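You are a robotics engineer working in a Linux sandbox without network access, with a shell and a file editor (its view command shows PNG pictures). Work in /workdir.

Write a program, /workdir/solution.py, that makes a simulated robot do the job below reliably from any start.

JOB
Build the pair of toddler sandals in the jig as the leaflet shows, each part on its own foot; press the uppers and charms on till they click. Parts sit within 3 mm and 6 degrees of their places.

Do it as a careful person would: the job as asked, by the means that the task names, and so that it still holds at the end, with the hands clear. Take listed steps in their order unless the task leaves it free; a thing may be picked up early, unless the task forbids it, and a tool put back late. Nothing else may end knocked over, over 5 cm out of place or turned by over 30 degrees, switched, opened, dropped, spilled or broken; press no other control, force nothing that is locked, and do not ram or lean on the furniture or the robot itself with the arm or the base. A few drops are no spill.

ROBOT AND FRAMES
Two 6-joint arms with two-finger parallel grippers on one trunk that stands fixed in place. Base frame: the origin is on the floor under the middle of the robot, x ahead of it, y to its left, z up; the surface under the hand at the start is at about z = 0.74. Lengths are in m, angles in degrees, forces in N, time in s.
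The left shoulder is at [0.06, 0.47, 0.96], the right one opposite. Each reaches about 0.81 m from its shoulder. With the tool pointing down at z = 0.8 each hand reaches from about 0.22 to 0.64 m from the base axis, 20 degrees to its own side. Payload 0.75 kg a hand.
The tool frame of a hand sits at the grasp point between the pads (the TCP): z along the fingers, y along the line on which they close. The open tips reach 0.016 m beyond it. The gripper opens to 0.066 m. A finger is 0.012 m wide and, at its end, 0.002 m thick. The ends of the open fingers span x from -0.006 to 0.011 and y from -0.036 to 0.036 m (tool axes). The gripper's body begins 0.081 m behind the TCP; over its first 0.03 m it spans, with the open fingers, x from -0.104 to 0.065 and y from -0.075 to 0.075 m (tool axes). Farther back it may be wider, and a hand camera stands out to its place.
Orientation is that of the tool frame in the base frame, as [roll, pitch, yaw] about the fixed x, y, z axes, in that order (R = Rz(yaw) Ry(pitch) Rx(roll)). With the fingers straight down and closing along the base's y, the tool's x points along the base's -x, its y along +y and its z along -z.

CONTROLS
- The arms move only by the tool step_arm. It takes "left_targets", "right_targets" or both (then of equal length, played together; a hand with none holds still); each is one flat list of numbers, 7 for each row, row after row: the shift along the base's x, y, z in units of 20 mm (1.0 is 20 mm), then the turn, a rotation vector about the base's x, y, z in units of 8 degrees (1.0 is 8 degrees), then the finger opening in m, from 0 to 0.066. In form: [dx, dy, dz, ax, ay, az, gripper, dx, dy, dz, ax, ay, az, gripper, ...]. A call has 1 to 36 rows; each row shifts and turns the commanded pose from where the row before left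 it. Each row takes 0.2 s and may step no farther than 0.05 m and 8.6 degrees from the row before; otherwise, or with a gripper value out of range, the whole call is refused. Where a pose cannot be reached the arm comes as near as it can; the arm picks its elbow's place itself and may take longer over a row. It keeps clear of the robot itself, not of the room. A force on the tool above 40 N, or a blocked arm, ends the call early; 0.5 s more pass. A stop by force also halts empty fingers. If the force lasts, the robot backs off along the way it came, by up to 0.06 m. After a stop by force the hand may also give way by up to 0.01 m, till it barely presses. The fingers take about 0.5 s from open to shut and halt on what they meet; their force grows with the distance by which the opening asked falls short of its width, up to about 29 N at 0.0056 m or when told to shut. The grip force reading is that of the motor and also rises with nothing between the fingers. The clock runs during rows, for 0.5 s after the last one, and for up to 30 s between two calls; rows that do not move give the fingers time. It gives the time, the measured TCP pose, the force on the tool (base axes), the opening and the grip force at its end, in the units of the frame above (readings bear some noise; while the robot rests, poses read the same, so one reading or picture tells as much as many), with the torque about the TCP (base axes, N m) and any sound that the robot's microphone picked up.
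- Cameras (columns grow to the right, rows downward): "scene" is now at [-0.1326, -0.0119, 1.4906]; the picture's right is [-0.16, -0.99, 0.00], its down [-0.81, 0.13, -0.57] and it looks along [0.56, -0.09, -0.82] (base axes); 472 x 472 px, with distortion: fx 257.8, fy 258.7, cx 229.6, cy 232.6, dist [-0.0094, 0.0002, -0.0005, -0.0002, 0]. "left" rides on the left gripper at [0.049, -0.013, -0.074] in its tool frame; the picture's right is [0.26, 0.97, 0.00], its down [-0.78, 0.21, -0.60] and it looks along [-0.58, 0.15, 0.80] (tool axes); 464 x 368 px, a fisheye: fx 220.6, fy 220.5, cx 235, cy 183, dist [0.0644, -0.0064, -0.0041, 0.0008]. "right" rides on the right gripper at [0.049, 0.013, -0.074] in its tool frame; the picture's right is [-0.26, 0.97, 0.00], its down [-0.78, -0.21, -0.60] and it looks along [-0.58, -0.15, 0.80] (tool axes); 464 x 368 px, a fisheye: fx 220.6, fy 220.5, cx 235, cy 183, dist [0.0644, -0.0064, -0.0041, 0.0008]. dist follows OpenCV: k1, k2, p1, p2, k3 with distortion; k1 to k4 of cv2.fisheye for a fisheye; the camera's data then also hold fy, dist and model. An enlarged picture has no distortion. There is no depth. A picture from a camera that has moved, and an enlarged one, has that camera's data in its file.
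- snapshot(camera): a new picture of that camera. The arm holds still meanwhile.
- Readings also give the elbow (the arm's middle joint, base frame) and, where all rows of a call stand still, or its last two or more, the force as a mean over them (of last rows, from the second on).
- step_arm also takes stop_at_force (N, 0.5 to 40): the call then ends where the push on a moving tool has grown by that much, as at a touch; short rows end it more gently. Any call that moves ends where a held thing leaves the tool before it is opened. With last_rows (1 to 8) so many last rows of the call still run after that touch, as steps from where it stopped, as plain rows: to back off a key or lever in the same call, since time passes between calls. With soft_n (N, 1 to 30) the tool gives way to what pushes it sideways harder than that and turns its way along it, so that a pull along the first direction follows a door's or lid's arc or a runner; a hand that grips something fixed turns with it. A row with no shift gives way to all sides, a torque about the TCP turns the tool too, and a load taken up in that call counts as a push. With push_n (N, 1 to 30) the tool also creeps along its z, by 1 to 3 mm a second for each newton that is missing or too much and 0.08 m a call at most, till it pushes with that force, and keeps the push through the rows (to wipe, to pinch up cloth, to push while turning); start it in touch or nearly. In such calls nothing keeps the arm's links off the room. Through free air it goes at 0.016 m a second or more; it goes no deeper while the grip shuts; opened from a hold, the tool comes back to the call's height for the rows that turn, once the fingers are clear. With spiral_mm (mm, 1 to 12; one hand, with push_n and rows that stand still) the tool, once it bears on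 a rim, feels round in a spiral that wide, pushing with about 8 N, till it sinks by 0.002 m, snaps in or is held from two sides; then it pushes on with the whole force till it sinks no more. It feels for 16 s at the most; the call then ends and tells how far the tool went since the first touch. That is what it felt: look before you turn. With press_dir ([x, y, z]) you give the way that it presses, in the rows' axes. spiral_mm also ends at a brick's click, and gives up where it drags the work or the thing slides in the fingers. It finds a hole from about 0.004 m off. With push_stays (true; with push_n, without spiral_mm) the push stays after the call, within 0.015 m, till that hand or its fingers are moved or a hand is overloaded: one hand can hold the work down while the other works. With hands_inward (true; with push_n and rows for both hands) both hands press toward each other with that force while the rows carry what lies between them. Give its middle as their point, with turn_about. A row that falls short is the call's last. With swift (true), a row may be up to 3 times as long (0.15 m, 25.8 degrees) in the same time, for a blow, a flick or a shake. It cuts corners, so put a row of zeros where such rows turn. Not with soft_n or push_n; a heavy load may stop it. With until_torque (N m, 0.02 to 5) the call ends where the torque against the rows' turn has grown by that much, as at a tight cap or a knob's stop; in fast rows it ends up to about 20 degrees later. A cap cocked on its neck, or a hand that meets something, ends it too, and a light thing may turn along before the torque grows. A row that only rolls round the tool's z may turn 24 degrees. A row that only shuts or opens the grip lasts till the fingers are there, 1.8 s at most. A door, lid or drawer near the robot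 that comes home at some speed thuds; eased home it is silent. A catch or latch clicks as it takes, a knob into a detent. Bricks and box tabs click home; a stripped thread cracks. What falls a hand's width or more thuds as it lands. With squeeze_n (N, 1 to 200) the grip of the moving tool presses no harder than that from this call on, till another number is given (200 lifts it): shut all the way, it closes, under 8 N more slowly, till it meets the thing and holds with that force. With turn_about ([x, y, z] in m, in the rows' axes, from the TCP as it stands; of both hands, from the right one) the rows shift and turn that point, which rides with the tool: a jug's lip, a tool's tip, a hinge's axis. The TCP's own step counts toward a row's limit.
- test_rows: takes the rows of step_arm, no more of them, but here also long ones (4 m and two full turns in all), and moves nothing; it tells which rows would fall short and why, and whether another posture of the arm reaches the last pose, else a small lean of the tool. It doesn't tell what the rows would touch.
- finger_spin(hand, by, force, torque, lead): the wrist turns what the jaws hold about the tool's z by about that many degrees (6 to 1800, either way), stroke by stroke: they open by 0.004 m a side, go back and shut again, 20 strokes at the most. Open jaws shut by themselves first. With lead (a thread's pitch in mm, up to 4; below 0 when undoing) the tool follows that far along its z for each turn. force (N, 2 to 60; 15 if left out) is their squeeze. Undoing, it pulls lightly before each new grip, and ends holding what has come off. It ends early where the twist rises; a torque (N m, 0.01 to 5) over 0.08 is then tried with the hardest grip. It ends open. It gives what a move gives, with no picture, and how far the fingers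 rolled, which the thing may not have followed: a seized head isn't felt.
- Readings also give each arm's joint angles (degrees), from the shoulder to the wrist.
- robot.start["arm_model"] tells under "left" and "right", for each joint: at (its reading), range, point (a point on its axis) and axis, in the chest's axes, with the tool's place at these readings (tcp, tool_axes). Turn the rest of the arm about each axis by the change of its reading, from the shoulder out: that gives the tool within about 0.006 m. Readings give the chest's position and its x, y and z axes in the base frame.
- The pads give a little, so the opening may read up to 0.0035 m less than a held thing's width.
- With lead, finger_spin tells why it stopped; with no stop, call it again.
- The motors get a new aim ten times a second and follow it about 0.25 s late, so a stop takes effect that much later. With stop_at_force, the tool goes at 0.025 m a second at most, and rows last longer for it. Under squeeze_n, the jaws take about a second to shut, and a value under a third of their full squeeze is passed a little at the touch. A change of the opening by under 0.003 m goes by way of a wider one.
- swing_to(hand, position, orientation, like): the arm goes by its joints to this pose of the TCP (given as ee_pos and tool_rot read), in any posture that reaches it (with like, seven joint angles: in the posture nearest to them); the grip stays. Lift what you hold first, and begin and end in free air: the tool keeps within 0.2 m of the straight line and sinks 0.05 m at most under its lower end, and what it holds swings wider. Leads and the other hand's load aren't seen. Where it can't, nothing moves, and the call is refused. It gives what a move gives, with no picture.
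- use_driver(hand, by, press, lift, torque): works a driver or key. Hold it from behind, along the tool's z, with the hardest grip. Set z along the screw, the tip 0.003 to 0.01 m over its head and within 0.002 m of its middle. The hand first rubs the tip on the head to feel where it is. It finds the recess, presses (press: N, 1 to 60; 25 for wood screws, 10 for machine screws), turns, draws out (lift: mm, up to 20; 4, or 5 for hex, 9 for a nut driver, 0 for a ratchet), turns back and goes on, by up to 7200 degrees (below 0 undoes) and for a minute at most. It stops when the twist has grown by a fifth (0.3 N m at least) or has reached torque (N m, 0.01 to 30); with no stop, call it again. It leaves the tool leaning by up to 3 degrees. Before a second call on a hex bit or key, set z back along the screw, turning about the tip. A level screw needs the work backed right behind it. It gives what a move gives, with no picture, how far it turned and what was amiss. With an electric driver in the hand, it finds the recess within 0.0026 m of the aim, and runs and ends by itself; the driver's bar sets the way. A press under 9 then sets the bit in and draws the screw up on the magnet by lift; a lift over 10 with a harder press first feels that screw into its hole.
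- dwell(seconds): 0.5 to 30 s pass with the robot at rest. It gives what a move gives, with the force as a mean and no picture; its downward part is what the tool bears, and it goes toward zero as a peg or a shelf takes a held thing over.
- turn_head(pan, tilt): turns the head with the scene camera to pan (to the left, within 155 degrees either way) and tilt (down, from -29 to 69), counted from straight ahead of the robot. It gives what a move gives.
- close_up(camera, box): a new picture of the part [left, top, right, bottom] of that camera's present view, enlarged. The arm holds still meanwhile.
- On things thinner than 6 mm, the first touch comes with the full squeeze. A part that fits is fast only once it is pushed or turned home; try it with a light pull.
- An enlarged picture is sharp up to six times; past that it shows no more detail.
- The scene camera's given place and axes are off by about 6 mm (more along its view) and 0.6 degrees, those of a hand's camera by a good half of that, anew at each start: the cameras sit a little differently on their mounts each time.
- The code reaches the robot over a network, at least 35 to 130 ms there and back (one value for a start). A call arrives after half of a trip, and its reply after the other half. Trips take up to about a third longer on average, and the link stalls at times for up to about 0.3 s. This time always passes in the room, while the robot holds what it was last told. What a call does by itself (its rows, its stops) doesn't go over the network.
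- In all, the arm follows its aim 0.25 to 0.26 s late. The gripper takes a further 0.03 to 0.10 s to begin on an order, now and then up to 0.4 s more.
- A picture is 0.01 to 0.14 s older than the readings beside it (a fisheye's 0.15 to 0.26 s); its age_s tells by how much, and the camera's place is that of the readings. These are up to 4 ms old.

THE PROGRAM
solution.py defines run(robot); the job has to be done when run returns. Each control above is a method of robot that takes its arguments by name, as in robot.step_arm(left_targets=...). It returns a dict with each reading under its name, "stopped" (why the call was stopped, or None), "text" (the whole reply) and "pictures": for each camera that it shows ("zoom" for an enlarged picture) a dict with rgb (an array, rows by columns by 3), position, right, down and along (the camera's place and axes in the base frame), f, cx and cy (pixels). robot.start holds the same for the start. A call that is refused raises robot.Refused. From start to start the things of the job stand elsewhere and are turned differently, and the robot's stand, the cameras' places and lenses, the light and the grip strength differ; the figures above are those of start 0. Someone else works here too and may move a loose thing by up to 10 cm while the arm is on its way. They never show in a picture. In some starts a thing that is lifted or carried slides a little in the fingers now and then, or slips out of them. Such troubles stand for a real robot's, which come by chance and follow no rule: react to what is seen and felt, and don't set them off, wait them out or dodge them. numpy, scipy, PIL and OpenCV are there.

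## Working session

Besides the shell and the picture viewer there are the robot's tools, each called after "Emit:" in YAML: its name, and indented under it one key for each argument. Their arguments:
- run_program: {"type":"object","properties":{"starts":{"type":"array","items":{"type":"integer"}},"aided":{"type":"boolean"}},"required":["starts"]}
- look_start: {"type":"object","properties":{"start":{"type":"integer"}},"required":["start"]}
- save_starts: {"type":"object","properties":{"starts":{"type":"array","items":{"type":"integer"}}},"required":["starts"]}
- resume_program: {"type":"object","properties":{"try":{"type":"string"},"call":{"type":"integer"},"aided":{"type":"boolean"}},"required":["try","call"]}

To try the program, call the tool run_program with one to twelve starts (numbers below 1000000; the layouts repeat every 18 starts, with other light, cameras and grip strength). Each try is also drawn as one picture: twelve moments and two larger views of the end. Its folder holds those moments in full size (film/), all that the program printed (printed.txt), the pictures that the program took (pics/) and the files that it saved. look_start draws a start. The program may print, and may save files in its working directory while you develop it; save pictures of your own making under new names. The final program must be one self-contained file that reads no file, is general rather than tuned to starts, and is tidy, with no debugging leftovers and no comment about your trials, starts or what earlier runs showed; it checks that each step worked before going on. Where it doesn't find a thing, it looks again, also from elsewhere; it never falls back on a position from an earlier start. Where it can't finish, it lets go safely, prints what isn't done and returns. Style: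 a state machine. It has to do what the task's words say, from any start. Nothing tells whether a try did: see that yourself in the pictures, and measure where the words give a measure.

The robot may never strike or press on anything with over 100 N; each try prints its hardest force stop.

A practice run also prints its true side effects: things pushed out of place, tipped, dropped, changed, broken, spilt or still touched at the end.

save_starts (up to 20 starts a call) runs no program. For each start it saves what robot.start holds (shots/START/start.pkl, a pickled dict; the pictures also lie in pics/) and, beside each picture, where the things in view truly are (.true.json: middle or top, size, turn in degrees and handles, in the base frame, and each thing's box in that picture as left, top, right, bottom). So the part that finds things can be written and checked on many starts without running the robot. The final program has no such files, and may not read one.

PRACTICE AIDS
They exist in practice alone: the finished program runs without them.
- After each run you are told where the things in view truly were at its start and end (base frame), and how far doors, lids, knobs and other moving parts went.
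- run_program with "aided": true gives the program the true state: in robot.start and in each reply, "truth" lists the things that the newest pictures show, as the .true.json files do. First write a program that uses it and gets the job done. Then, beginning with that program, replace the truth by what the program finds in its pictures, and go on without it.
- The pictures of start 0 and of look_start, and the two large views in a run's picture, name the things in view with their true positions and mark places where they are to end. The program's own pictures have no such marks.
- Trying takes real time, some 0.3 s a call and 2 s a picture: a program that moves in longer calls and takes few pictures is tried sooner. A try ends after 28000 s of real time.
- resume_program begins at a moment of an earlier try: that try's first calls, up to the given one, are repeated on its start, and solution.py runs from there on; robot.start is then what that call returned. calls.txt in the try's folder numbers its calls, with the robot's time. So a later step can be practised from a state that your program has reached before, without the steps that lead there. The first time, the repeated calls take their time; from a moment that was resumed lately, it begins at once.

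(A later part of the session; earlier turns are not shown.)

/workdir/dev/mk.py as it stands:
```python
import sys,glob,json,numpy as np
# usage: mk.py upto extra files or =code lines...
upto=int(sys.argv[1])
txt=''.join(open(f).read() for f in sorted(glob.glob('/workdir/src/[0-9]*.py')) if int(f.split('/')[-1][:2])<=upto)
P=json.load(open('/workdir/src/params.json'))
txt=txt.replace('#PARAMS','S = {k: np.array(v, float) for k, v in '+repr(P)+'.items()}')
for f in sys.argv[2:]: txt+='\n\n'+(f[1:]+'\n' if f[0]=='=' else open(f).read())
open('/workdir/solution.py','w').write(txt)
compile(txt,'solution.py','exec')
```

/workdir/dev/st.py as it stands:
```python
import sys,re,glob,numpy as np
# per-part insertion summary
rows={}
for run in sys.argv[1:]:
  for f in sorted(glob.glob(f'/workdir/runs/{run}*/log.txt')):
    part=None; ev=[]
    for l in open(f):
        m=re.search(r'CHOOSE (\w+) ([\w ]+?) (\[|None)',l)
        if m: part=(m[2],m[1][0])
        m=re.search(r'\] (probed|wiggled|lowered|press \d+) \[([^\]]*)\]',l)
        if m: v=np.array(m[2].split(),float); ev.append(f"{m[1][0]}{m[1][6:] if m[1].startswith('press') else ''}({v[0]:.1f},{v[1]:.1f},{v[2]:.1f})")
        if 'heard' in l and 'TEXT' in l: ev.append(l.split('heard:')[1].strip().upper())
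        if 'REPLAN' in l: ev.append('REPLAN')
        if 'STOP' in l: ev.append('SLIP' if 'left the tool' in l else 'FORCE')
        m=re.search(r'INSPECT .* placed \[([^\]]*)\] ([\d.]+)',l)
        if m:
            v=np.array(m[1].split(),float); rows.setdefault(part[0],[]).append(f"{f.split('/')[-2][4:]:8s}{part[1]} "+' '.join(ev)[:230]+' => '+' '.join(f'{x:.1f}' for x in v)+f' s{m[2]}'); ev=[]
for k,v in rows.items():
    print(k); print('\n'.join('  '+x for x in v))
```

Emit:
resume_program:
  try: "015_start3"
  call: 339
  aided: true

```text
start 3: the program ran to its end; ended at 641 s after 76 calls; force stops 0; side effects: none; picture: runs/023_start3/film.png
truly, at the start (base frame, m): left outsole middle [0.526, 0.121, 0.755], turned -96.0 degrees; left midsole middle [0.535, -0.332, 0.744], turned -88.0 degrees; left footbed middle [0.568, 0.361, 0.744], turned 176.0 degrees; heel cushion middle [0.345, -0.022, 0.744], turned 101.0 degrees; ball cushion middle [0.351, 0.039, 0.744], turned -179.0 degrees; right outsole middle [0.608, -0.463, 0.755], turned -67.0 degrees; right midsole middle [0.522, 0.228, 0.744], turned -93.0 degrees; right footbed middle [0.533, -0.249, 0.744], turned -91.0 degrees; heel cushion middle [0.304, -0.111, 0.744], turned -126.0 degrees; ball cushion middle [0.308, 0.114, 0.744], turned -113.0 degrees; left toe cap middle [0.342, -0.444, 0.757], turned -167.0 degrees; clover charm middle [0.36, -0.09, 0.744], turned -134.0 degrees; left instep strap middle [0.328, 0.451, 0.762], turned 125.0 degrees; star charm middle [0.288, -0.043, 0.744], turned -147.0 degrees; left heel cup middle [0.39, -0.274, 0.76], turned 179.0 degrees; right toe cap middle [0.38, 0.22, 0.757], turned -94.0 degrees
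truly, at the end (base frame, m): left outsole middle [0.526, 0.121, 0.755], turned -96.0 degrees; left midsole middle [0.535, -0.332, 0.744], turned -88.0 degrees; left footbed middle [0.568, 0.361, 0.744], turned 176.0 degrees; heel cushion middle [0.345, -0.022, 0.744], turned 101.0 degrees; right outsole middle [0.511, -0.116, 0.765], turned -90.0 degrees; right midsole middle [0.511, -0.116, 0.762], turned -90.0 degrees; right footbed middle [0.51, -0.117, 0.77], turned -90.0 degrees; ball cushion middle [0.308, 0.114, 0.744], turned -113.0 degrees; left toe cap middle [0.342, -0.444, 0.757], turned -167.0 degrees; clover charm middle [0.36, -0.09, 0.744], turned -134.0 degrees; left instep strap middle [0.328, 0.451, 0.762], turned 125.0 degrees; star charm middle [0.288, -0.043, 0.744], turned -147.0 degrees; left heel cup middle [0.39, -0.274, 0.76], turned 179.0 degrees; right toe cap middle [0.571, -0.116, 0.791], turned -90.0 degrees; flower charm middle [0.562, -0.115, 0.808], turned -89.0 degrees; right instep strap middle [0.517, -0.117, 0.797], turned -90.0 degrees
not done: left outsole, left midsole, left ball cushion, left heel cushion, left footbed, left toe cap, left heel cup, left strap, left clover, left star
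```

```bash
cd /workdir; grep -v "look#\|settle" runs/023_start3/log.txt | cut -c1-200
```

```text
RESTORE /workdir/runs/022_start3/states/0339.pkl 0.0
[339 488s 5r] CHOOSE right flower [('left', 22, 0.4, [0.32, 0.33], 20), ('left', 22, 0.4, [0.28, 0.03], 20), ('right', 30, 0.4, [0.28, 0.03], 20), ('right', 30, 0.4, [0.56, -0.12], 20)]
[343 498s 16r] examine right flower {'right flower': (np.float64(1.03), False, 0)} [-0.06  0.26 -0.    0.   -0.   -0.04]
      focus 0.81/184 moved [ 0.04  0.05 -0.    0.   -0.    0.04] true-est [-0.8  -0.38  0.  ] yaw 0.5 tilt 0
      focus 0.77/200 moved [ 0.16  0.06 -0.    0.   -0.   -0.01] true-est [-0.89 -0.53  0.  ] yaw 0.5 tilt 0
[351 511s 30r] at grasp [ 1.19  1.52 -0.61 -0.23  0.4  -0.08] [-3.5  3.1 10. ]
[352 512s 31r] gripped 0.0189 0.0199 31.3
      held 0.76/163 moved [-0.21  2.23 -0.   -0.   -0.01 -0.58] true-est [ 0.21 -0.63  2.08] yaw 0.7 tilt 0
[358 526s 54r] set down [ 0.58 -0.08 -1.52] [-0.1  0.5 -1.1]
      focus 0.83/186 moved [ 0.2  -0.07 -0.    0.   -0.    0.31] true-est [-0.2   0.07  0.  ] yaw 0.7 tilt 0
[362 529s 61r] INSPECT right flower loose [ 0.2  -0.07 -0.    0.   -0.    0.31] 0.83 False 3
[362 529s 62r] CHOOSE right flower [('right', 30, 0.4, [0.28, 0.03], 20), ('right', 30, 0.4, [0.56, -0.12], 20)]
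      focus 1.00/190 moved [ 0.02 -0.98 -0.   -0.    0.    0.03] true-est [-0.23  1.06  0.  ] yaw 0.7 tilt 0
      focus 0.90/198 moved [-0.24 -0.15 -0.   -0.    0.    0.02] true-est [0.01 1.2  0.  ] yaw 0.6 tilt 0
[372 549s 82r] at grasp [ 0.46  0.84 -0.64 -0.19  0.05 -0.37] [ 0.1 -1.   1.3]
[373 550s 83r] gripped 0.0186 0.0199 30.8
      held 0.94/141 moved [ 0.45  0.81 -0.    0.   -0.01 -0.05] true-est [-0.21  2.47  2.11] yaw 0.4 tilt 2
      held 0.92/144 moved [ 0.01  0.16 -0.01  0.01 -0.01 -0.07] true-est [0.28 2.21 2.53] yaw 0.4 tilt 2
[384 577s 141r] probed [ 0.1  -0.4  -5.44] [-0.3 -0.2 -0.9] False
NEW KEYS {'heard': 'snap'}
   [385] TEXT heard: snap
[385 578s 146r] press 5 [ 0.01 -0.1  -1.84] [-0.3 -0.3  7. ] 0.0186 True 4
      focus 0.98/188 moved [ 0.29 -0.64 -2.02  0.05  0.19  0.03] true-est [-0.09  2.51  2.22] yaw 0.7 tilt 0
[390 584s 165r] INSPECT right flower placed [ 0.29 -0.64 -2.02  0.05  0.19  0.03] 0.98 True 4
[390 584s 167r] CHOOSE right heart [('right', 30, 0.4, [0.45, -0.43], 18), ('right', 30, 0.6, [0.52, -0.12], 18)]
[393 592s 176r] examine right heart {'right heart': (np.float64(1.2), False, 0)} [ 1.46  0.25  0.   -0.    0.   -0.22]
      focus 0.94/170 moved [ 0.26  0.07  0.   -0.    0.    0.16] true-est [ 0.65  1.81 -0.  ] yaw -0.1 tilt 0
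      focus 0.91/162 moved [-0.27 -0.34  0.   -0.    0.    0.05] true-est [ 0.6   2.23 -0.  ] yaw -0.2 tilt 0
[397 599s 183r] at grasp [-0.09 -0.79 -0.07  0.2   0.13 -0.23] [-2.6 -0.2  0.5]
[398 600s 184r] gripped 0.0173 0.0181 30.6
      held 0.94/124 moved [-0.43 -0.51  0.01  0.    0.01 -0.28] true-est [ 0.16  1.82 -0.06] yaw 0.6 tilt 1
      held 0.96/123 moved [ 0.08 -0.02  0.01 -0.01  0.01  0.06] true-est [0.83 2.33 0.27] yaw 0.7 tilt 0
   [409] TEXT heard: snap
[409 626s 247r] probed [ 1.25  0.36 -3.69] [ 0.8  1.1 -0.3] True
      focus 0.95/165 moved [0.8  1.14 0.22 0.62 2.27 0.4 ] true-est [0.54 2.53 1.  ] yaw 0.9 tilt 0
[414 632s 271r] INSPECT right heart placed [0.8  1.14 0.22 0.62 2.27 0.4 ] 0.95 True 5
not done: left outsole, left midsole, left ball cushion, left heel cushion, left footbed, left toe cap, left heel cup, left strap, left clover, left star
```

```bash
cd /workdir; python3 dev/mk.py 99 dev/harness.py
```

```text
(no output)
```

Emit:
run_program:
  starts: [8,9,10,11]
  aided: true

```text
start 8: the program ran to its end; ended at 1711 s after 831 calls; force stops 0; side effects: none; picture: runs/024_start8/film.png
truly, at the start (base frame, m): left outsole middle [0.581, 0.163, 0.755], turned -97.0 degrees; left midsole middle [0.599, -0.295, 0.744], turned -88.0 degrees; left footbed middle [0.531, 0.384, 0.744], turned -90.0 degrees; heel cushion middle [0.37, 0.186, 0.744], turned -1.0 degrees; ball cushion middle [0.402, -0.09, 0.744], turned 173.0 degrees; right outsole middle [0.575, -0.385, 0.755], turned -93.0 degrees; right midsole middle [0.638, 0.272, 0.744], turned -107.0 degrees; right footbed middle [0.58, -0.195, 0.744], turned -92.0 degrees; heel cushion middle [0.365, -0.371, 0.744], turned 126.0 degrees; ball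 cushion middle [0.371, 0.075, 0.744], turned -10.0 degrees; left toe cap middle [0.375, -0.299, 0.757], turned 88.0 degrees; clover charm middle [0.45, -0.225, 0.744], turned 49.0 degrees; left instep strap middle [0.406, 0.305, 0.762], turned 74.0 degrees; star charm middle [0.665, 0.356, 0.744], turned 79.0 degrees; left heel cup middle [0.419, -0.501, 0.76], turned 87.0 degrees; right toe cap middle [0.566, 0.523, 0.757], turned 150.0 degrees
truly, at the end (base frame, m): left outsole middle [0.561, 0.046, 0.765], turned -90.0 degrees; left midsole middle [0.561, 0.046, 0.762], turned -90.0 degrees; left footbed middle [0.56, 0.046, 0.77], turned -90.0 degrees; right outsole middle [0.559, -0.067, 0.765], turned -90.0 degrees; right midsole middle [0.559, -0.067, 0.762], turned -90.0 degrees; right footbed middle [0.559, -0.067, 0.77], turned -90.0 degrees; left toe cap middle [0.621, 0.045, 0.791], turned -90.0 degrees; left instep strap middle [0.567, 0.046, 0.797], turned -90.0 degrees; star charm middle [0.566, 0.048, 0.819], turned 54.0 degrees; left heel cup middle [0.507, 0.046, 0.794], turned -91.0 degrees; right toe cap middle [0.619, -0.066, 0.791], turned -90.0 degrees; flower charm middle [0.61, -0.065, 0.808], turned -91.0 degrees; right instep strap middle [0.565, -0.067, 0.797], turned -90.0 degrees; heart charm middle [0.565, -0.068, 0.819], turned -90.0 degrees; right heel cup middle [0.505, -0.067, 0.794], turned -89.0 degrees; charm pack middle [0.41, 0.815, 0.749], turned -6.0 degrees
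both sandals are built

start 9: the program ran to its end; ended at 1447 s after 696 calls; force stops 0; side effects: none; picture: runs/024_start9/film.png
truly, at the start (base frame, m): left outsole middle [0.53, 0.225, 0.755], turned -88.0 degrees; left midsole middle [0.582, -0.263, 0.744], turned -78.0 degrees; left footbed middle [0.527, 0.453, 0.744], turned -29.0 degrees; heel cushion middle [0.369, -0.005, 0.744], turned 81.0 degrees; ball cushion middle [0.294, -0.233, 0.744], turned 6.0 degrees; right outsole middle [0.613, -0.417, 0.755], turned 14.0 degrees; right midsole middle [0.56, 0.312, 0.744], turned -90.0 degrees; right footbed middle [0.53, -0.145, 0.744], turned -92.0 degrees; heel cushion middle [0.337, -0.306, 0.744], turned -37.0 degrees; ball cushion middle [0.294, -0.185, 0.744], turned 78.0 degrees; left toe cap middle [0.416, -0.451, 0.757], turned 32.0 degrees; clover charm middle [0.415, -0.128, 0.744], turned 40.0 degrees; left instep strap middle [0.345, 0.237, 0.762], turned -3.0 degrees; star charm middle [0.431, 0.345, 0.744], turned 84.0 degrees; left heel cup middle [0.346, -0.083, 0.76], turned -2.0 degrees; right toe cap middle [0.319, 0.417, 0.757], turned 172.0 degrees
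truly, at the end (base frame, m): left outsole middle [0.511, 0.096, 0.765], turned -90.0 degrees; left midsole middle [0.512, 0.096, 0.762], turned -90.0 degrees; left footbed middle [0.511, 0.096, 0.77], turned -90.0 degrees; right outsole middle [0.51, -0.016, 0.765], turned -89.0 degrees; right midsole middle [0.51, -0.016, 0.762], turned -89.0 degrees; right footbed middle [0.51, -0.016, 0.77], turned -89.0 degrees; left toe cap middle [0.571, 0.096, 0.791], turned -90.0 degrees; clover charm middle [0.562, 0.095, 0.808], turned 0.0 degrees; left instep strap middle [0.517, 0.096, 0.797], turned -90.0 degrees; left heel cup middle [0.457, 0.096, 0.794], turned -90.0 degrees; right toe cap middle [0.57, -0.015, 0.791], turned -89.0 degrees; flower charm middle [0.561, -0.014, 0.808], turned 150.0 degrees; right instep strap middle [0.516, -0.016, 0.797], turned -90.0 degrees; heart charm middle [0.515, -0.017, 0.819], turned -90.0 degrees; right heel cup middle [0.456, -0.017, 0.794], turned -91.0 degrees; charm pack middle [0.36, 0.865, 0.749], turned -6.0 degrees
both sandals are built

start 10: the program ran to its end; ended at 1629 s after 829 calls; force stops 0; side effects: none; picture: runs/024_start10/film.png
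truly, at the start (base frame, m): left outsole middle [0.499, 0.035, 0.755], turned -92.0 degrees; left midsole middle [0.517, -0.457, 0.744], turned -72.0 degrees; left footbed middle [0.57, 0.272, 0.744], turned -160.0 degrees; heel cushion middle [0.48, 0.209, 0.744], turned -4.0 degrees; ball cushion middle [0.347, -0.111, 0.744], turned -69.0 degrees; right outsole middle [0.679, -0.59, 0.755], turned 158.0 degrees; right midsole middle [0.623, 0.13, 0.744], turned -90.0 degrees; right footbed middle [0.53, -0.345, 0.744], turned -92.0 degrees; heel cushion middle [0.329, -0.159, 0.744], turned -3.0 degrees; ball cushion middle [0.41, -0.352, 0.744], turned -107.0 degrees; left toe cap middle [0.338, -0.473, 0.757], turned 69.0 degrees; clover charm middle [0.495, -0.635, 0.744], turned -116.0 degrees; left instep strap middle [0.293, 0.244, 0.762], turned 82.0 degrees; star charm middle [0.416, 0.236, 0.744], turned -68.0 degrees; left heel cup middle [0.32, -0.298, 0.76], turned -97.0 degrees; right toe cap middle [0.34, 0.115, 0.757], turned 116.0 degrees
truly, at the end (base frame, m): left outsole middle [0.509, -0.104, 0.765], turned -90.0 degrees; left midsole middle [0.509, -0.104, 0.762], turned -90.0 degrees; left footbed middle [0.508, -0.104, 0.77], turned -90.0 degrees; right outsole middle [0.509, -0.217, 0.765], turned -91.0 degrees; right midsole middle [0.509, -0.216, 0.762], turned -90.0 degrees; right footbed middle [0.509, -0.216, 0.77], turned -90.0 degrees; left toe cap middle [0.569, -0.104, 0.791], turned -90.0 degrees; clover charm middle [0.56, -0.105, 0.808], turned 0.0 degrees; left instep strap middle [0.515, -0.103, 0.797], turned -90.0 degrees; star charm middle [0.515, -0.102, 0.819], turned -18.0 degrees; left heel cup middle [0.455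, -0.103, 0.794], turned -90.0 degrees; right toe cap middle [0.569, -0.216, 0.791], turned -90.0 degrees; flower charm middle [0.56, -0.216, 0.808], turned -91.0 degrees; right instep strap middle [0.515, -0.217, 0.797], turned -91.0 degrees; heart charm middle [0.515, -0.218, 0.819], turned -91.0 degrees; right heel cup middle [0.455, -0.216, 0.794], turned -91.0 degrees
both sandals are built

start 11: the program ran to its end; ended at 2158 s after 1064 calls; force stops 0; side effects: none; picture: runs/024_start11/film.png
truly, at the start (base frame, m): left outsole middle [0.574, 0.162, 0.755], turned -85.0 degrees; left midsole middle [0.607, -0.279, 0.744], turned -82.0 degrees; left footbed middle [0.726, 0.423, 0.744], turned -155.0 degrees; heel cushion middle [0.385, 0.158, 0.744], turned 127.0 degrees; ball cushion middle [0.344, 0.04, 0.744], turned -70.0 degrees; right outsole middle [0.522, -0.409, 0.755], turned -96.0 degrees; right midsole middle [0.599, 0.288, 0.744], turned -89.0 degrees; right footbed middle [0.58, -0.168, 0.744], turned -73.0 degrees; heel cushion middle [0.435, -0.231, 0.744], turned -120.0 degrees; ball cushion middle [0.403, -0.055, 0.744], turned 174.0 degrees; left toe cap middle [0.505, -0.558, 0.757], turned -24.0 degrees; left instep strap middle [0.453, 0.261, 0.762], turned 172.0 degrees; star charm middle [0.345, 0.318, 0.744], turned 7.0 degrees; left heel cup middle [0.443, -0.169, 0.76], turned -8.0 degrees; right toe cap middle [0.463, 0.395, 0.757], turned -172.0 degrees; flower charm middle [0.399, 0.103, 0.744], turned -128.0 degrees
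truly, at the end (base frame, m): left outsole middle [0.559, 0.047, 0.765], turned -90.0 degrees; left midsole middle [0.559, 0.047, 0.762], turned -90.0 degrees; left footbed middle [0.559, 0.047, 0.77], turned -90.0 degrees; right outsole middle [0.559, -0.067, 0.765], turned -91.0 degrees; right midsole middle [0.56, -0.067, 0.762], turned -91.0 degrees; right footbed middle [0.56, -0.067, 0.77], turned -91.0 degrees; left toe cap middle [0.619, 0.046, 0.791], turned -91.0 degrees; clover charm middle [0.61, 0.046, 0.808], turned 88.0 degrees; left instep strap middle [0.565, 0.047, 0.797], turned -90.0 degrees; star charm middle [0.564, 0.048, 0.819], turned 125.0 degrees; left heel cup middle [0.505, 0.047, 0.794], turned -91.0 degrees; right toe cap middle [0.619, -0.067, 0.791], turned -91.0 degrees; flower charm middle [0.61, -0.066, 0.808], turned -151.0 degrees; right instep strap middle [0.565, -0.067, 0.797], turned -90.0 degrees; heart charm middle [0.565, -0.068, 0.819], turned -90.0 degrees; right heel cup middle [0.505, -0.067, 0.794], turned -90.0 degrees
both sandals are built
```

```bash
cd /workdir; python3 dev/st.py 024 | cut -c1-260; for s in 8 9 10 11; do echo == $s; grep -h "STOP\|stopped\|SEARCH\|SCOUT\|scouted\|BACK OFF\|stroke\|travel\|None\|righting\|pop\|thud" runs/024_start$s/log.txt | cut -c1-180; done
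```

```text
outsole
  start10 l p(0.3,0.4,-4.6) l(0.7,-0.2,2.4) p6(0.7,-0.3,1.6) => 0.3 -1.2 0.2 -0.4 0.1 0.2 s0.96
  start10 r p(0.3,-0.1,-6.0) l(0.5,-0.3,1.7) p6(0.4,-0.6,-0.1) => 0.2 -1.5 -0.2 0.4 -0.2 -0.0 s0.99
  start11 l REPLAN REPLAN REPLAN REPLAN REPLAN REPLAN REPLAN REPLAN REPLAN REPLAN p(0.4,-0.5,-4.5) l(0.2,-0.4,1.0) p6(-0.0,-0.4,0.6) => 0.2 -0.1 -0.8 0.2 0.2 -0.8 s0.96
  start11 r p(0.6,-0.6,-6.4) l(0.8,-0.4,0.5) p6(0.8,-0.4,0.3) => -0.0 -0.4 0.1 0.3 -0.3 0.2 s0.99
  start8  l p(-0.8,1.1,-5.5) l(-0.3,0.4,3.1) p6(-1.6,0.8,-0.9) => -0.6 -0.6 -0.7 0.4 0.1 0.3 s0.98
  start8  r p(0.8,-0.3,-3.5) l(1.7,-0.1,5.3) p6(-1.9,-1.2,-0.1) => 0.6 -0.3 -0.2 0.3 -0.3 -0.2 s0.98
  start9  l p(-1.3,0.1,-6.8) l(-0.1,-0.6,-0.3) p6(-0.1,-0.7,-0.8) => -0.1 0.4 -0.5 0.3 -0.2 -0.3 s0.95
  start9  r p(1.2,1.5,-2.2) w(-1.8,-1.5,-5.8) p(-0.1,-1.1,-4.9) l(1.2,-0.3,3.3) p6(0.5,-1.1,0.3) => 0.2 -0.8 -0.0 0.3 -0.4 0.2 s0.97
midsole
  start10 l REPLAN p(0.4,-0.4,-4.9) l(0.7,0.2,1.3) p6(0.1,-0.5,-0.3) => 0.5 -1.8 0.1 -0.4 0.3 -0.5 s0.98
  start10 r REPLAN REPLAN p(0.2,1.3,0.5) w(-0.9,1.6,0.6) p(0.3,2.4,0.3) w(0.0,0.8,0.3) p(1.5,-0.8,-5.3) l(0.8,-0.5,1.0) p6(0.8,-0.7,0.8) => 0.7 -1.1 1.7 -0.1 -0.1 -0.3 s0.98
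  start11 l p(-0.7,-0.9,-5.6) l(-0.3,-0.9,1.4) p6(-0.4,-0.7,0.9) => 0.5 -0.4 1.4 -0.2 -0.5 -0.4 s0.97
  start11 r REPLAN p(1.6,2.5,1.1) w(-0.8,-1.5,-5.2) p(0.2,-0.7,-6.4) l(1.1,-0.2,2.4) p6(1.2,0.0,0.9) => 0.0 -0.2 1.6 -0.2 -0.0 0.1 s0.97
  start8  l REPLAN p(-0.3,-1.0,-1.2) w(-2.3,-0.4,-3.6) p(-1.3,-0.8,-3.3) l(0.8,0.3,2.0) p6(-0.4,0.6,0.4) => -0.0 -0.6 1.4 -0.2 -0.4 0.1 s0.97
  start8  r REPLAN REPLAN p(1.7,1.0,-0.2) w(-2.3,-0.5,-8.7) p(-1.3,0.0,-8.6) l(0.2,0.5,12.0) p6(-2.3,-1.3,0.9) => 0.0 -1.8 1.4 -0.2 0.2 0.8 s0.98
  start9  l p(-0.6,-0.1,-6.5) l(0.2,-0.5,1.7) p6(-0.1,-0.3,0.6) => 0.1 0.1 1.2 -0.2 -0.6 -0.3 s0.97
  start9  r p(-0.4,-0.2,-7.3) l(0.5,-0.1,2.2) p6(0.0,-0.3,0.2) => -0.4 0.8 1.1 0.0 -0.7 -0.4 s0.97
ball cushion
  start10 l w(0.8,-1.2,-4.0) p(1.0,-1.2,-3.9) l(0.7,-1.0,-1.0) => 1.1 -1.1 0.9 0.4 1.8 -2.3 s0.93
  start10 r w(-0.1,-2.7,-1.9) p(1.5,0.2,-2.5) l(0.1,-0.3,0.1) => 0.1 -0.7 1.1 3.9 2.1 0.7 s0.99
  start11 l w(-1.2,0.3,-1.6) p(0.7,-1.6,-1.4) w(-0.1,0.6,-1.9) p(1.4,-1.1,-1.8) w(-2.3,0.7,-1.7) p(1.1,-1.9,-1.5) w(-0.1,0.1,-1.6) p(1.6,-1.1,-1.7) REPLAN w(-0.5,-0.1,-1.3) p(-0.1,-0.9,-1.2) w(-0.3,-0.2,-1.4) p(-0.3,-0.6,-1.5) w(0.1,-0.5,-1.5 => 0.8 -0.7 1.2 -
  start11 r w(-0.9,-0.2,0.0) p(1.2,1.4,-2.4) l(0.8,0.8,0.1) => -1.2 -0.2 1.4 -0.3 -0.8 0.9 s0.99
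  start8  l w(-2.6,1.1,-5.3) p(-0.3,-0.5,-4.0) l(-0.4,0.5,-1.6) => 0.1 0.9 1.4 0.9 -0.4 -1.5 s0.97
  start8  r w(-2.1,0.0,-3.2) p(0.3,0.3,-3.4) l(-1.1,0.1,-0.6) => 0.9 -0.8 0.9 -0.9 0.4 -0.5 s0.97
  start9  l w(-0.2,0.7,-3.6) p(1.0,-0.7,-2.6) l(-0.1,0.1,-0.4) => -0.1 0.2 1.3 -1.7 -1.4 1.1 s0.99
  start9  r w(-0.2,-0.0,-3.6) p(0.8,0.5,-1.0) w(-0.5,0.2,-3.9) p(-0.2,-0.1,-3.0) l(-0.0,-0.7,-0.1) => -0.5 0.5 0.1 -0.2 -0.3 1.2 s0.58
heel cushion
  start10 l w(-1.4,1.3,-4.3) p(0.3,0.6,-2.7) l(0.5,0.3,-1.5) => 0.7 1.3 0.1 -1.1 0.7 -2.6 s0.47
  start10 r w(-0.5,-0.8,-3.0) p(0.5,0.5,-4.2) l(0.6,0.3,-1.4) => 0.0 0.0 0.0 0.0 0.0 0.0 s0.39
  start11 l w(-2.2,0.1,-2.5) p(-0.3,-1.1,-2.9) l(-0.7,-0.5,0.3) => -0.5 0.3 1.2 -0.3 0.8 -2.4 s0.95
  start11 r w(-1.4,1.1,-2.5) p(0.8,2.0,-2.3) l(-0.4,0.5,0.4) => 0.0 0.0 0.0 0.0 0.0 0.0 s0.29
  start8  l w(-1.4,-0.3,-3.5) p(0.4,-0.7,-3.5) l(0.1,-0.3,-1.0) => -0.2 0.5 1.0 -1.9 -0.3 -0.9 s0.97
  start8  r w(-2.2,2.2,-2.3) p(1.1,-0.4,-0.1) w(-1.6,1.0,-3.8) p(0.4,-1.0,-3.4) l(0.3,-0.9,-0.8) => -1.4 -0.8 0.7 -2.0 2.3 3.2 s0.94
  start9  l w(0.0,0.9,-2.4) p(0.2,0.6,-2.4) l(0.3,0.7,0.4) => -0.3 -1.3 0.2 1.6 -0.6 -0.5 s0.47
  start9  r w(-1.9,-0.8,-3.2) p(-0.4,0.4,-3.0) l(-0.2,0.3,-0.0) => 0.7 0.4 1.0 -1.4 0.2 -7.2 s0.92
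footbed
  start10 l REPLAN p(0.9,0.1,-4.1) l(0.8,1.1,1.9) p6(0.7,0.6,0.6) => -0.9 -0.8 0.8 0.2 0.3 0.3 s0.97
  start10 r p(-0.4,0.1,-0.2) w(-0.6,0.3,-0.0) p(0.7,0.6,-0.4) w(1.5,-0.3,-3.2) p(1.2,-0.0,-5.8) l(0.5,-0.4,0.9) p6(0.6,-0.5,0.3) => 0.3 -0.4 0.1 -0.1 -0.1 -0.8 s0.98
  start11 l p(-0.3,-0.6,-6.0) l(-0.3,-0.5,1.6) p6(-0.1,-0.5,0.7) => -0.3 -0.4 1.0 0.0 -0.0 -0.4 s0.96
  start11 r p(-1.1,-0.3,-7.7) l(-0.2,0.3,0.9) p6(-0.1,0.3,0.7) => -0.9 -0.8 1.1 -0.0 0.0 -0.5 s0.96
  start8  l p(1.6,-2.4,-0.2) w(-2.4,-0.2,-4.7) p(-0.7,-1.1,-4.3) l(0.7,-0.8,10.2) p6(-1.8,0.3,0.2) => 0.5 -1.5 0.9 0.2 0.0 0.1 s0.97
  start8  r REPLAN p(0.4,1.2,-0.1) w(-3.5,-0.9,-7.7) p(-2.3,-0.5,-8.1) l(0.1,0.1,0.3) p6(-0.1,-0.1,-0.0) => 0.2 -0.4 1.6 -0.1 0.1 -0.5 s0.99
  start9  l p(0.7,-0.8,-0.5) w(-1.4,1.6,-7.3) p(-1.4,0.1,-8.0) l(-0.7,-0.1,0.3) p6(-0.4,-0.4,0.1) => -0.6 -0.5 1.1 -0.1 -0.2 -0.6 s0.95
  start9  r p(1.0,-0.1,-1.8) w(-0.9,-1.0,-5.0) p(-0.7,-1.6,-6.1) l(0.0,-0.2,1.0) p6(0.1,0.3,0.8) => -0.7 -0.8 1.0 -0.1 -0.2 0.0 s0.97
toe cap
  start10 l p(1.0,0.2,-0.7) w(1.9,-1.9,-4.3) SNAP p(2.3,-0.5,-5.0) => 0.5 1.0 1.9 -0.2 0.1 0.6 s0.94
  start10 r p(1.4,1.3,-1.5) w(0.6,-0.1,-1.7) p(1.8,0.5,-2.3) w(2.1,1.0,-3.4) p(3.2,1.4,-4.1) p5(2.1,0.7,1.3) p10(2.5,0.7,-0.7) SNAP => -1.3 0.9 0.3 0.3 0.4 -1.3 s0.92
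  start11 l p(0.3,-0.5,-3.8) SNAP p5(0.5,-0.1,1.7) => -1.9 -0.6 1.9 -1.0 0.9 0.7 s0.87
  start11 r p(-0.2,-1.1,-4.6) SNAP p5(-0.1,-0.8,0.7) => 0.5 -1.3 0.7 -1.1 0.3 -0.5 s0.76
  start8  l p(0.6,-1.1,-4.0) SNAP p5(0.6,-0.9,0.8) => 0.1 0.3 1.7 -1.3 0.6 0.6 s0.88
  start8  r p(-1.6,1.1,-5.3) SNAP p5(-1.8,1.1,-0.2) => -1.1 -1.1 0.6 -0.7 0.6 -0.3 s0.75
  start9  l p(2.9,-2.3,0.0) w(-1.2,0.3,-4.9) p(-0.4,-0.8,-5.6) SNAP p5(0.5,-0.8,0.2) => -0.1 -0.3 1.0 -0.6 1.0 0.3 s0.91
  start9  r p(1.0,-1.6,-0.6) w(-0.2,0.1,-4.7) p(0.9,-1.6,-3.8) SNAP p5(1.1,-1.1,1.3) => -0.8 1.2 1.4 -0.4 0.9 0.4 s0.87
heel cup
  start10 l SNAP p(0.5,-0.6,-6.0) => 0.8 0.1 0.7 -0.2 0.0 -0.6 s0.78
  start10 r SNAP p(-0.0,0.3,-5.5) => -0.3 0.7 1.0 0.1 -0.8 0.1 s0.75
  start11 l p(0.6,-1.6,-1.8) w(-1.2,-1.7,-2.4) p(-0.9,-2.1,-2.9) w(-1.5,-1.3,-3.5) p(-1.4,-1.8,-3.7) SNAP p5(-0.4,-1.3,0.9) => 1.9 -1.0 0.1 -0.3 0.0 -0.6 s0.63
  start11 r p(0.5,0.3,-3.7) SNAP p5(0.4,0.2,1.5) => -0.9 -0.6 0.5 -0.2 0.0 1.4 s0.65
  start8  l p(-0.3,-0.8,-3.8) p5(-1.1,-1.1,0.8) SNAP p10(-1.1,-1.6,-0.1) => 1.4 0.5 1.1 0.3 -0.5 -0.7 s0.61
  start8  r p(-1.0,0.9,-2.3) w(-2.5,0.0,-5.0) SNAP p(-2.4,0.4,-6.1) => -1.2 -1.2 0.4 -0.1 -0.1 1.2 s0.65
  start9  l p(-0.0,0.1,-4.8) SNAP p5(-0.2,-0.4,0.1) => 0.3 -0.5 0.9 0.3 -0.3 -0.5 s0.7
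  start9  r p(1.6,-3.0,-1.6) w(-1.2,0.1,-4.1) p(0.1,-0.9,-4.6) SNAP p5(0.8,-0.6,-0.8) => -0.1 1.1 -0.3 -0.0 0.3 -1.9 s0.71
strap
  start10 l p(1.6,-0.0,-4.0) SNAP p5(2.2,-0.7,1.2) => 0.3 0.2 1.4 -0.7 -0.5 0.0 s0.89
  start10 r p(0.5,0.2,-0.6) w(-0.6,0.6,-0.2) p(0.7,1.3,-0.6) w(-1.3,0.5,-0.1) p(0.2,0.8,-0.7) p(2.3,0.8,-2.7) w(1.7,-0.9,-5.4) p(1.7,0.2,-5.8) SNAP p5(0.9,0.1,0.3) => -0.1 0.6 0.9 -0.1 0.0 -0.3 s0.83
  start10 r SNAP => 0.5 -0.2 1.1 -0.3 -0.0 -0.3 s0.83
  start11 l REPLAN p(1.1,-1.5,-3.1) SNAP p5(0.2,-1.4,0.8) => -0.1 0.0 1.1 -1.1 0.6 0.2 s0.76
  start11 r p(-0.4,1.3,0.2) w(0.5,-1.8,-3.4) p(0.8,-1.6,-3.4) SNAP p5(0.2,-0.4,1.3) => 0.6 -0.7 1.2 -0.6 -0.4 -0.0 s0.73
  start11 r SNAP => 0.7 -0.6 0.7 -0.2 -0.6 0.4 s0.73
  start8  l p(2.2,-1.3,-0.5) w(-1.4,0.1,-3.7) p(-0.2,-0.7,-3.9) SNAP p5(0.1,-0.7,0.8) => 0.1 0.6 0.8 -0.6 0.8 0.0 s0.86
  start8  r p(1.5,1.1,-1.4) w(-1.6,-0.3,-5.7) p(-0.8,0.1,-6.2) SNAP p5(-0.3,0.1,0.1) => -0.7 -0.2 0.9 -0.6 0.3 -0.5 s0.8
  start9  l p(0.8,-0.5,-3.4) p5(0.3,-0.3,0.8) p10(0.6,-0.6,0.4) p16(0.6,-0.8,0.2) SNAP p22(-0.3,-0.5,-0.8) => -0.6 -0.2 1.4 -0.3 0.8 -0.1 s0.81
  start9  r p(1.1,-0.7,-4.1) SNAP p5(1.6,-0.2,1.1) => -0.1 0.9 1.7 -0.2 0.4 -0.1 s0.77
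clover
  start10 l SNAP p(1.4,-0.2,-3.8) => 0.2 0.6 0.5 -1.4 0.5 -0.3 s0.98
  start11 l p(1.4,-1.3,-1.2) SNAP w(-0.6,1.0,-4.5) => -0.1 0.5 0.0 -0.6 -1.1 0.3 s0.77
  start8  l SNAP p(0.2,-0.8,-4.6) => 0.6 -0.0 0.5 -0.0 -3.9 -0.1 s0.94
  start9  l REPLAN p(-0.0,-0.3,-6.6) SNAP p5(-0.1,0.2,-3.8) => -0.4 0.4 -0.1 -0.5 0.6 -0.1 s0.93
star
  start10 l p(0.7,0.8,-4.3) SNAP p5(-0.4,0.4,-3.2) => 0.7 0.8 1.2 -4.8 3.6 0.4 s0.87
  start11 l p(1.1,-2.4,0.8) SNAP w(-1.1,0.6,-2.4) => 1.3 -0.4 2.1 1.1 -0.0 -0.3 s0.99
  start8  l p(2.8,-1.3,1.1) SNAP w(-0.4,0.8,-1.7) => -0.9 1.4 2.2 -1.2 1.2 -0.1 s0.95
  start9  l p(2.8,-1.9,-0.5) SNAP w(-0.8,0.7,-3.5) => -0.2 -1.3 1.7 1.5 -1.5 0.1 s0.86
flower
  start10 r p(1.0,-0.4,-4.5) SNAP, POP p5(0.9,-0.7,-1.8) p10(1.3,-1.0,-2.2) p16(1.4,-0.9,-2.4) p22(1.3,-1.0,-4.0) SNAP => -0.1 -0.5 -2.1 -0.3 0.2 1.2 s0.98
  start11 r SNAP p(0.9,-0.8,-5.5) => -0.0 0.3 -2.2 0.2 0.0 0.3 s0.98
  start8  r p(1.0,0.2,-2.7) w(0.5,0.1,-3.1) p(1.2,0.1,-2.6) SNAP w(-1.4,-0.9,-5.7) => 0.0 0.2 -2.0 0.0 -0.1 -0.6 s0.98
  start9  r SNAP p(0.3,-0.4,-5.3) => -0.1 0.4 -2.0 0.3 -0.1 -0.4 s0.99
heart
  start10 r p(2.4,1.3,0.1) w(-0.2,0.3,0.1) p(2.0,0.1,-1.5) SNAP w(0.9,-2.1,-2.5) POP => 0.9 0.9 0.7 0.9 3.7 -0.6 s0.91
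  start11 r p(1.0,0.9,-0.1) SNAP w(0.8,-2.5,-3.3) POP => 1.9 0.5 0.1 0.3 1.0 -0.1 s0.94
  start8  r p(1.6,1.7,-0.2) w(-0.1,1.1,-0.6) p(1.6,2.3,-0.3) w(-0.3,1.2,-0.6) p(1.4,1.6,-0.5) p(0.8,0.5,-0.3) SNAP w(-1.3,-2.8,-3.4) => 1.2 0.2 0.2 -0.5 2.2 -0.1 s0.94
  start9  r p(0.9,0.5,-0.2) SNAP w(1.6,-1.2,-3.8) => 1.3 0.4 0.8 -0.6 0.5 0.2 s0.91
== 8
[480 951s 1317r] travel right 9 room 0.019 0 0.02
[642 1302s 1835r] travel right 13 room 0.008 0 0.02
[810 1661s 2363r] BACK OFF 1
== 9
[116 178s 276r] SEARCH missing []
[474 938s 1327r] travel left 13 room 0.018 0 0.02
== 10
[80 101s 174r] CHOOSE right outsole None
[87 120s 194r] stroke [ 1.2 -1.4 10.1] [ 0.66 -0.43  0.79] [-0.1   0.02  0.  ]
[88 123s 198r] stroked [ 5.1 -1.4  0.8] [-97.1   17.99   0.96]
[95 129s 210r] SEARCH missing []
[291 502s 671r] SEARCH missing []
[633 1208s 1772r] BACK OFF 1
   [746] TEXT heard: snap, pop
   [807] TEXT heard: pop
== 11
[97 154s 249r] REPLAN None
[383 726s 955r] BACK OFF 1
[400 770s 1037r] BACK OFF 2
[435 845s 1142r] BACK OFF 1
[448 882s 1204r] BACK OFF 2
NEW KEYS {'stopped in row 8 (left hand)': 'the held thing left the tool; the commanded pose is now the measured one'}
   [472] STOP stopped in row 8 (left hand): the held thing left the tool; the commanded pose is now the measured one
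stopped: stopped in row 8 (left hand): the held thing left the tool; the commanded pose is now the measured one
[480 930s 1259r] SEARCH missing []
[596 1165s 1606r] CHOOSE left footbed None
[604 1186s 1625r] stroke [-0.7  0.5  7.2] [ 0.46 -0.15  0.97] [-0.09  0.04  0.  ]
[605 1190s 1628r] stroked [5.  0.5 0.6] [-90.    38.68   1.25]
[612 1196s 1639r] SEARCH missing []
[750 1489s 2049r] examine left heel cup {'left heel cup': None, 'right heel cup': None} None
[756 1495s 2057r] SEARCH missing []
[908 1822s 2504r] travel right 10 room 0.013 0 0.02
   [1045] TEXT heard: pop
```

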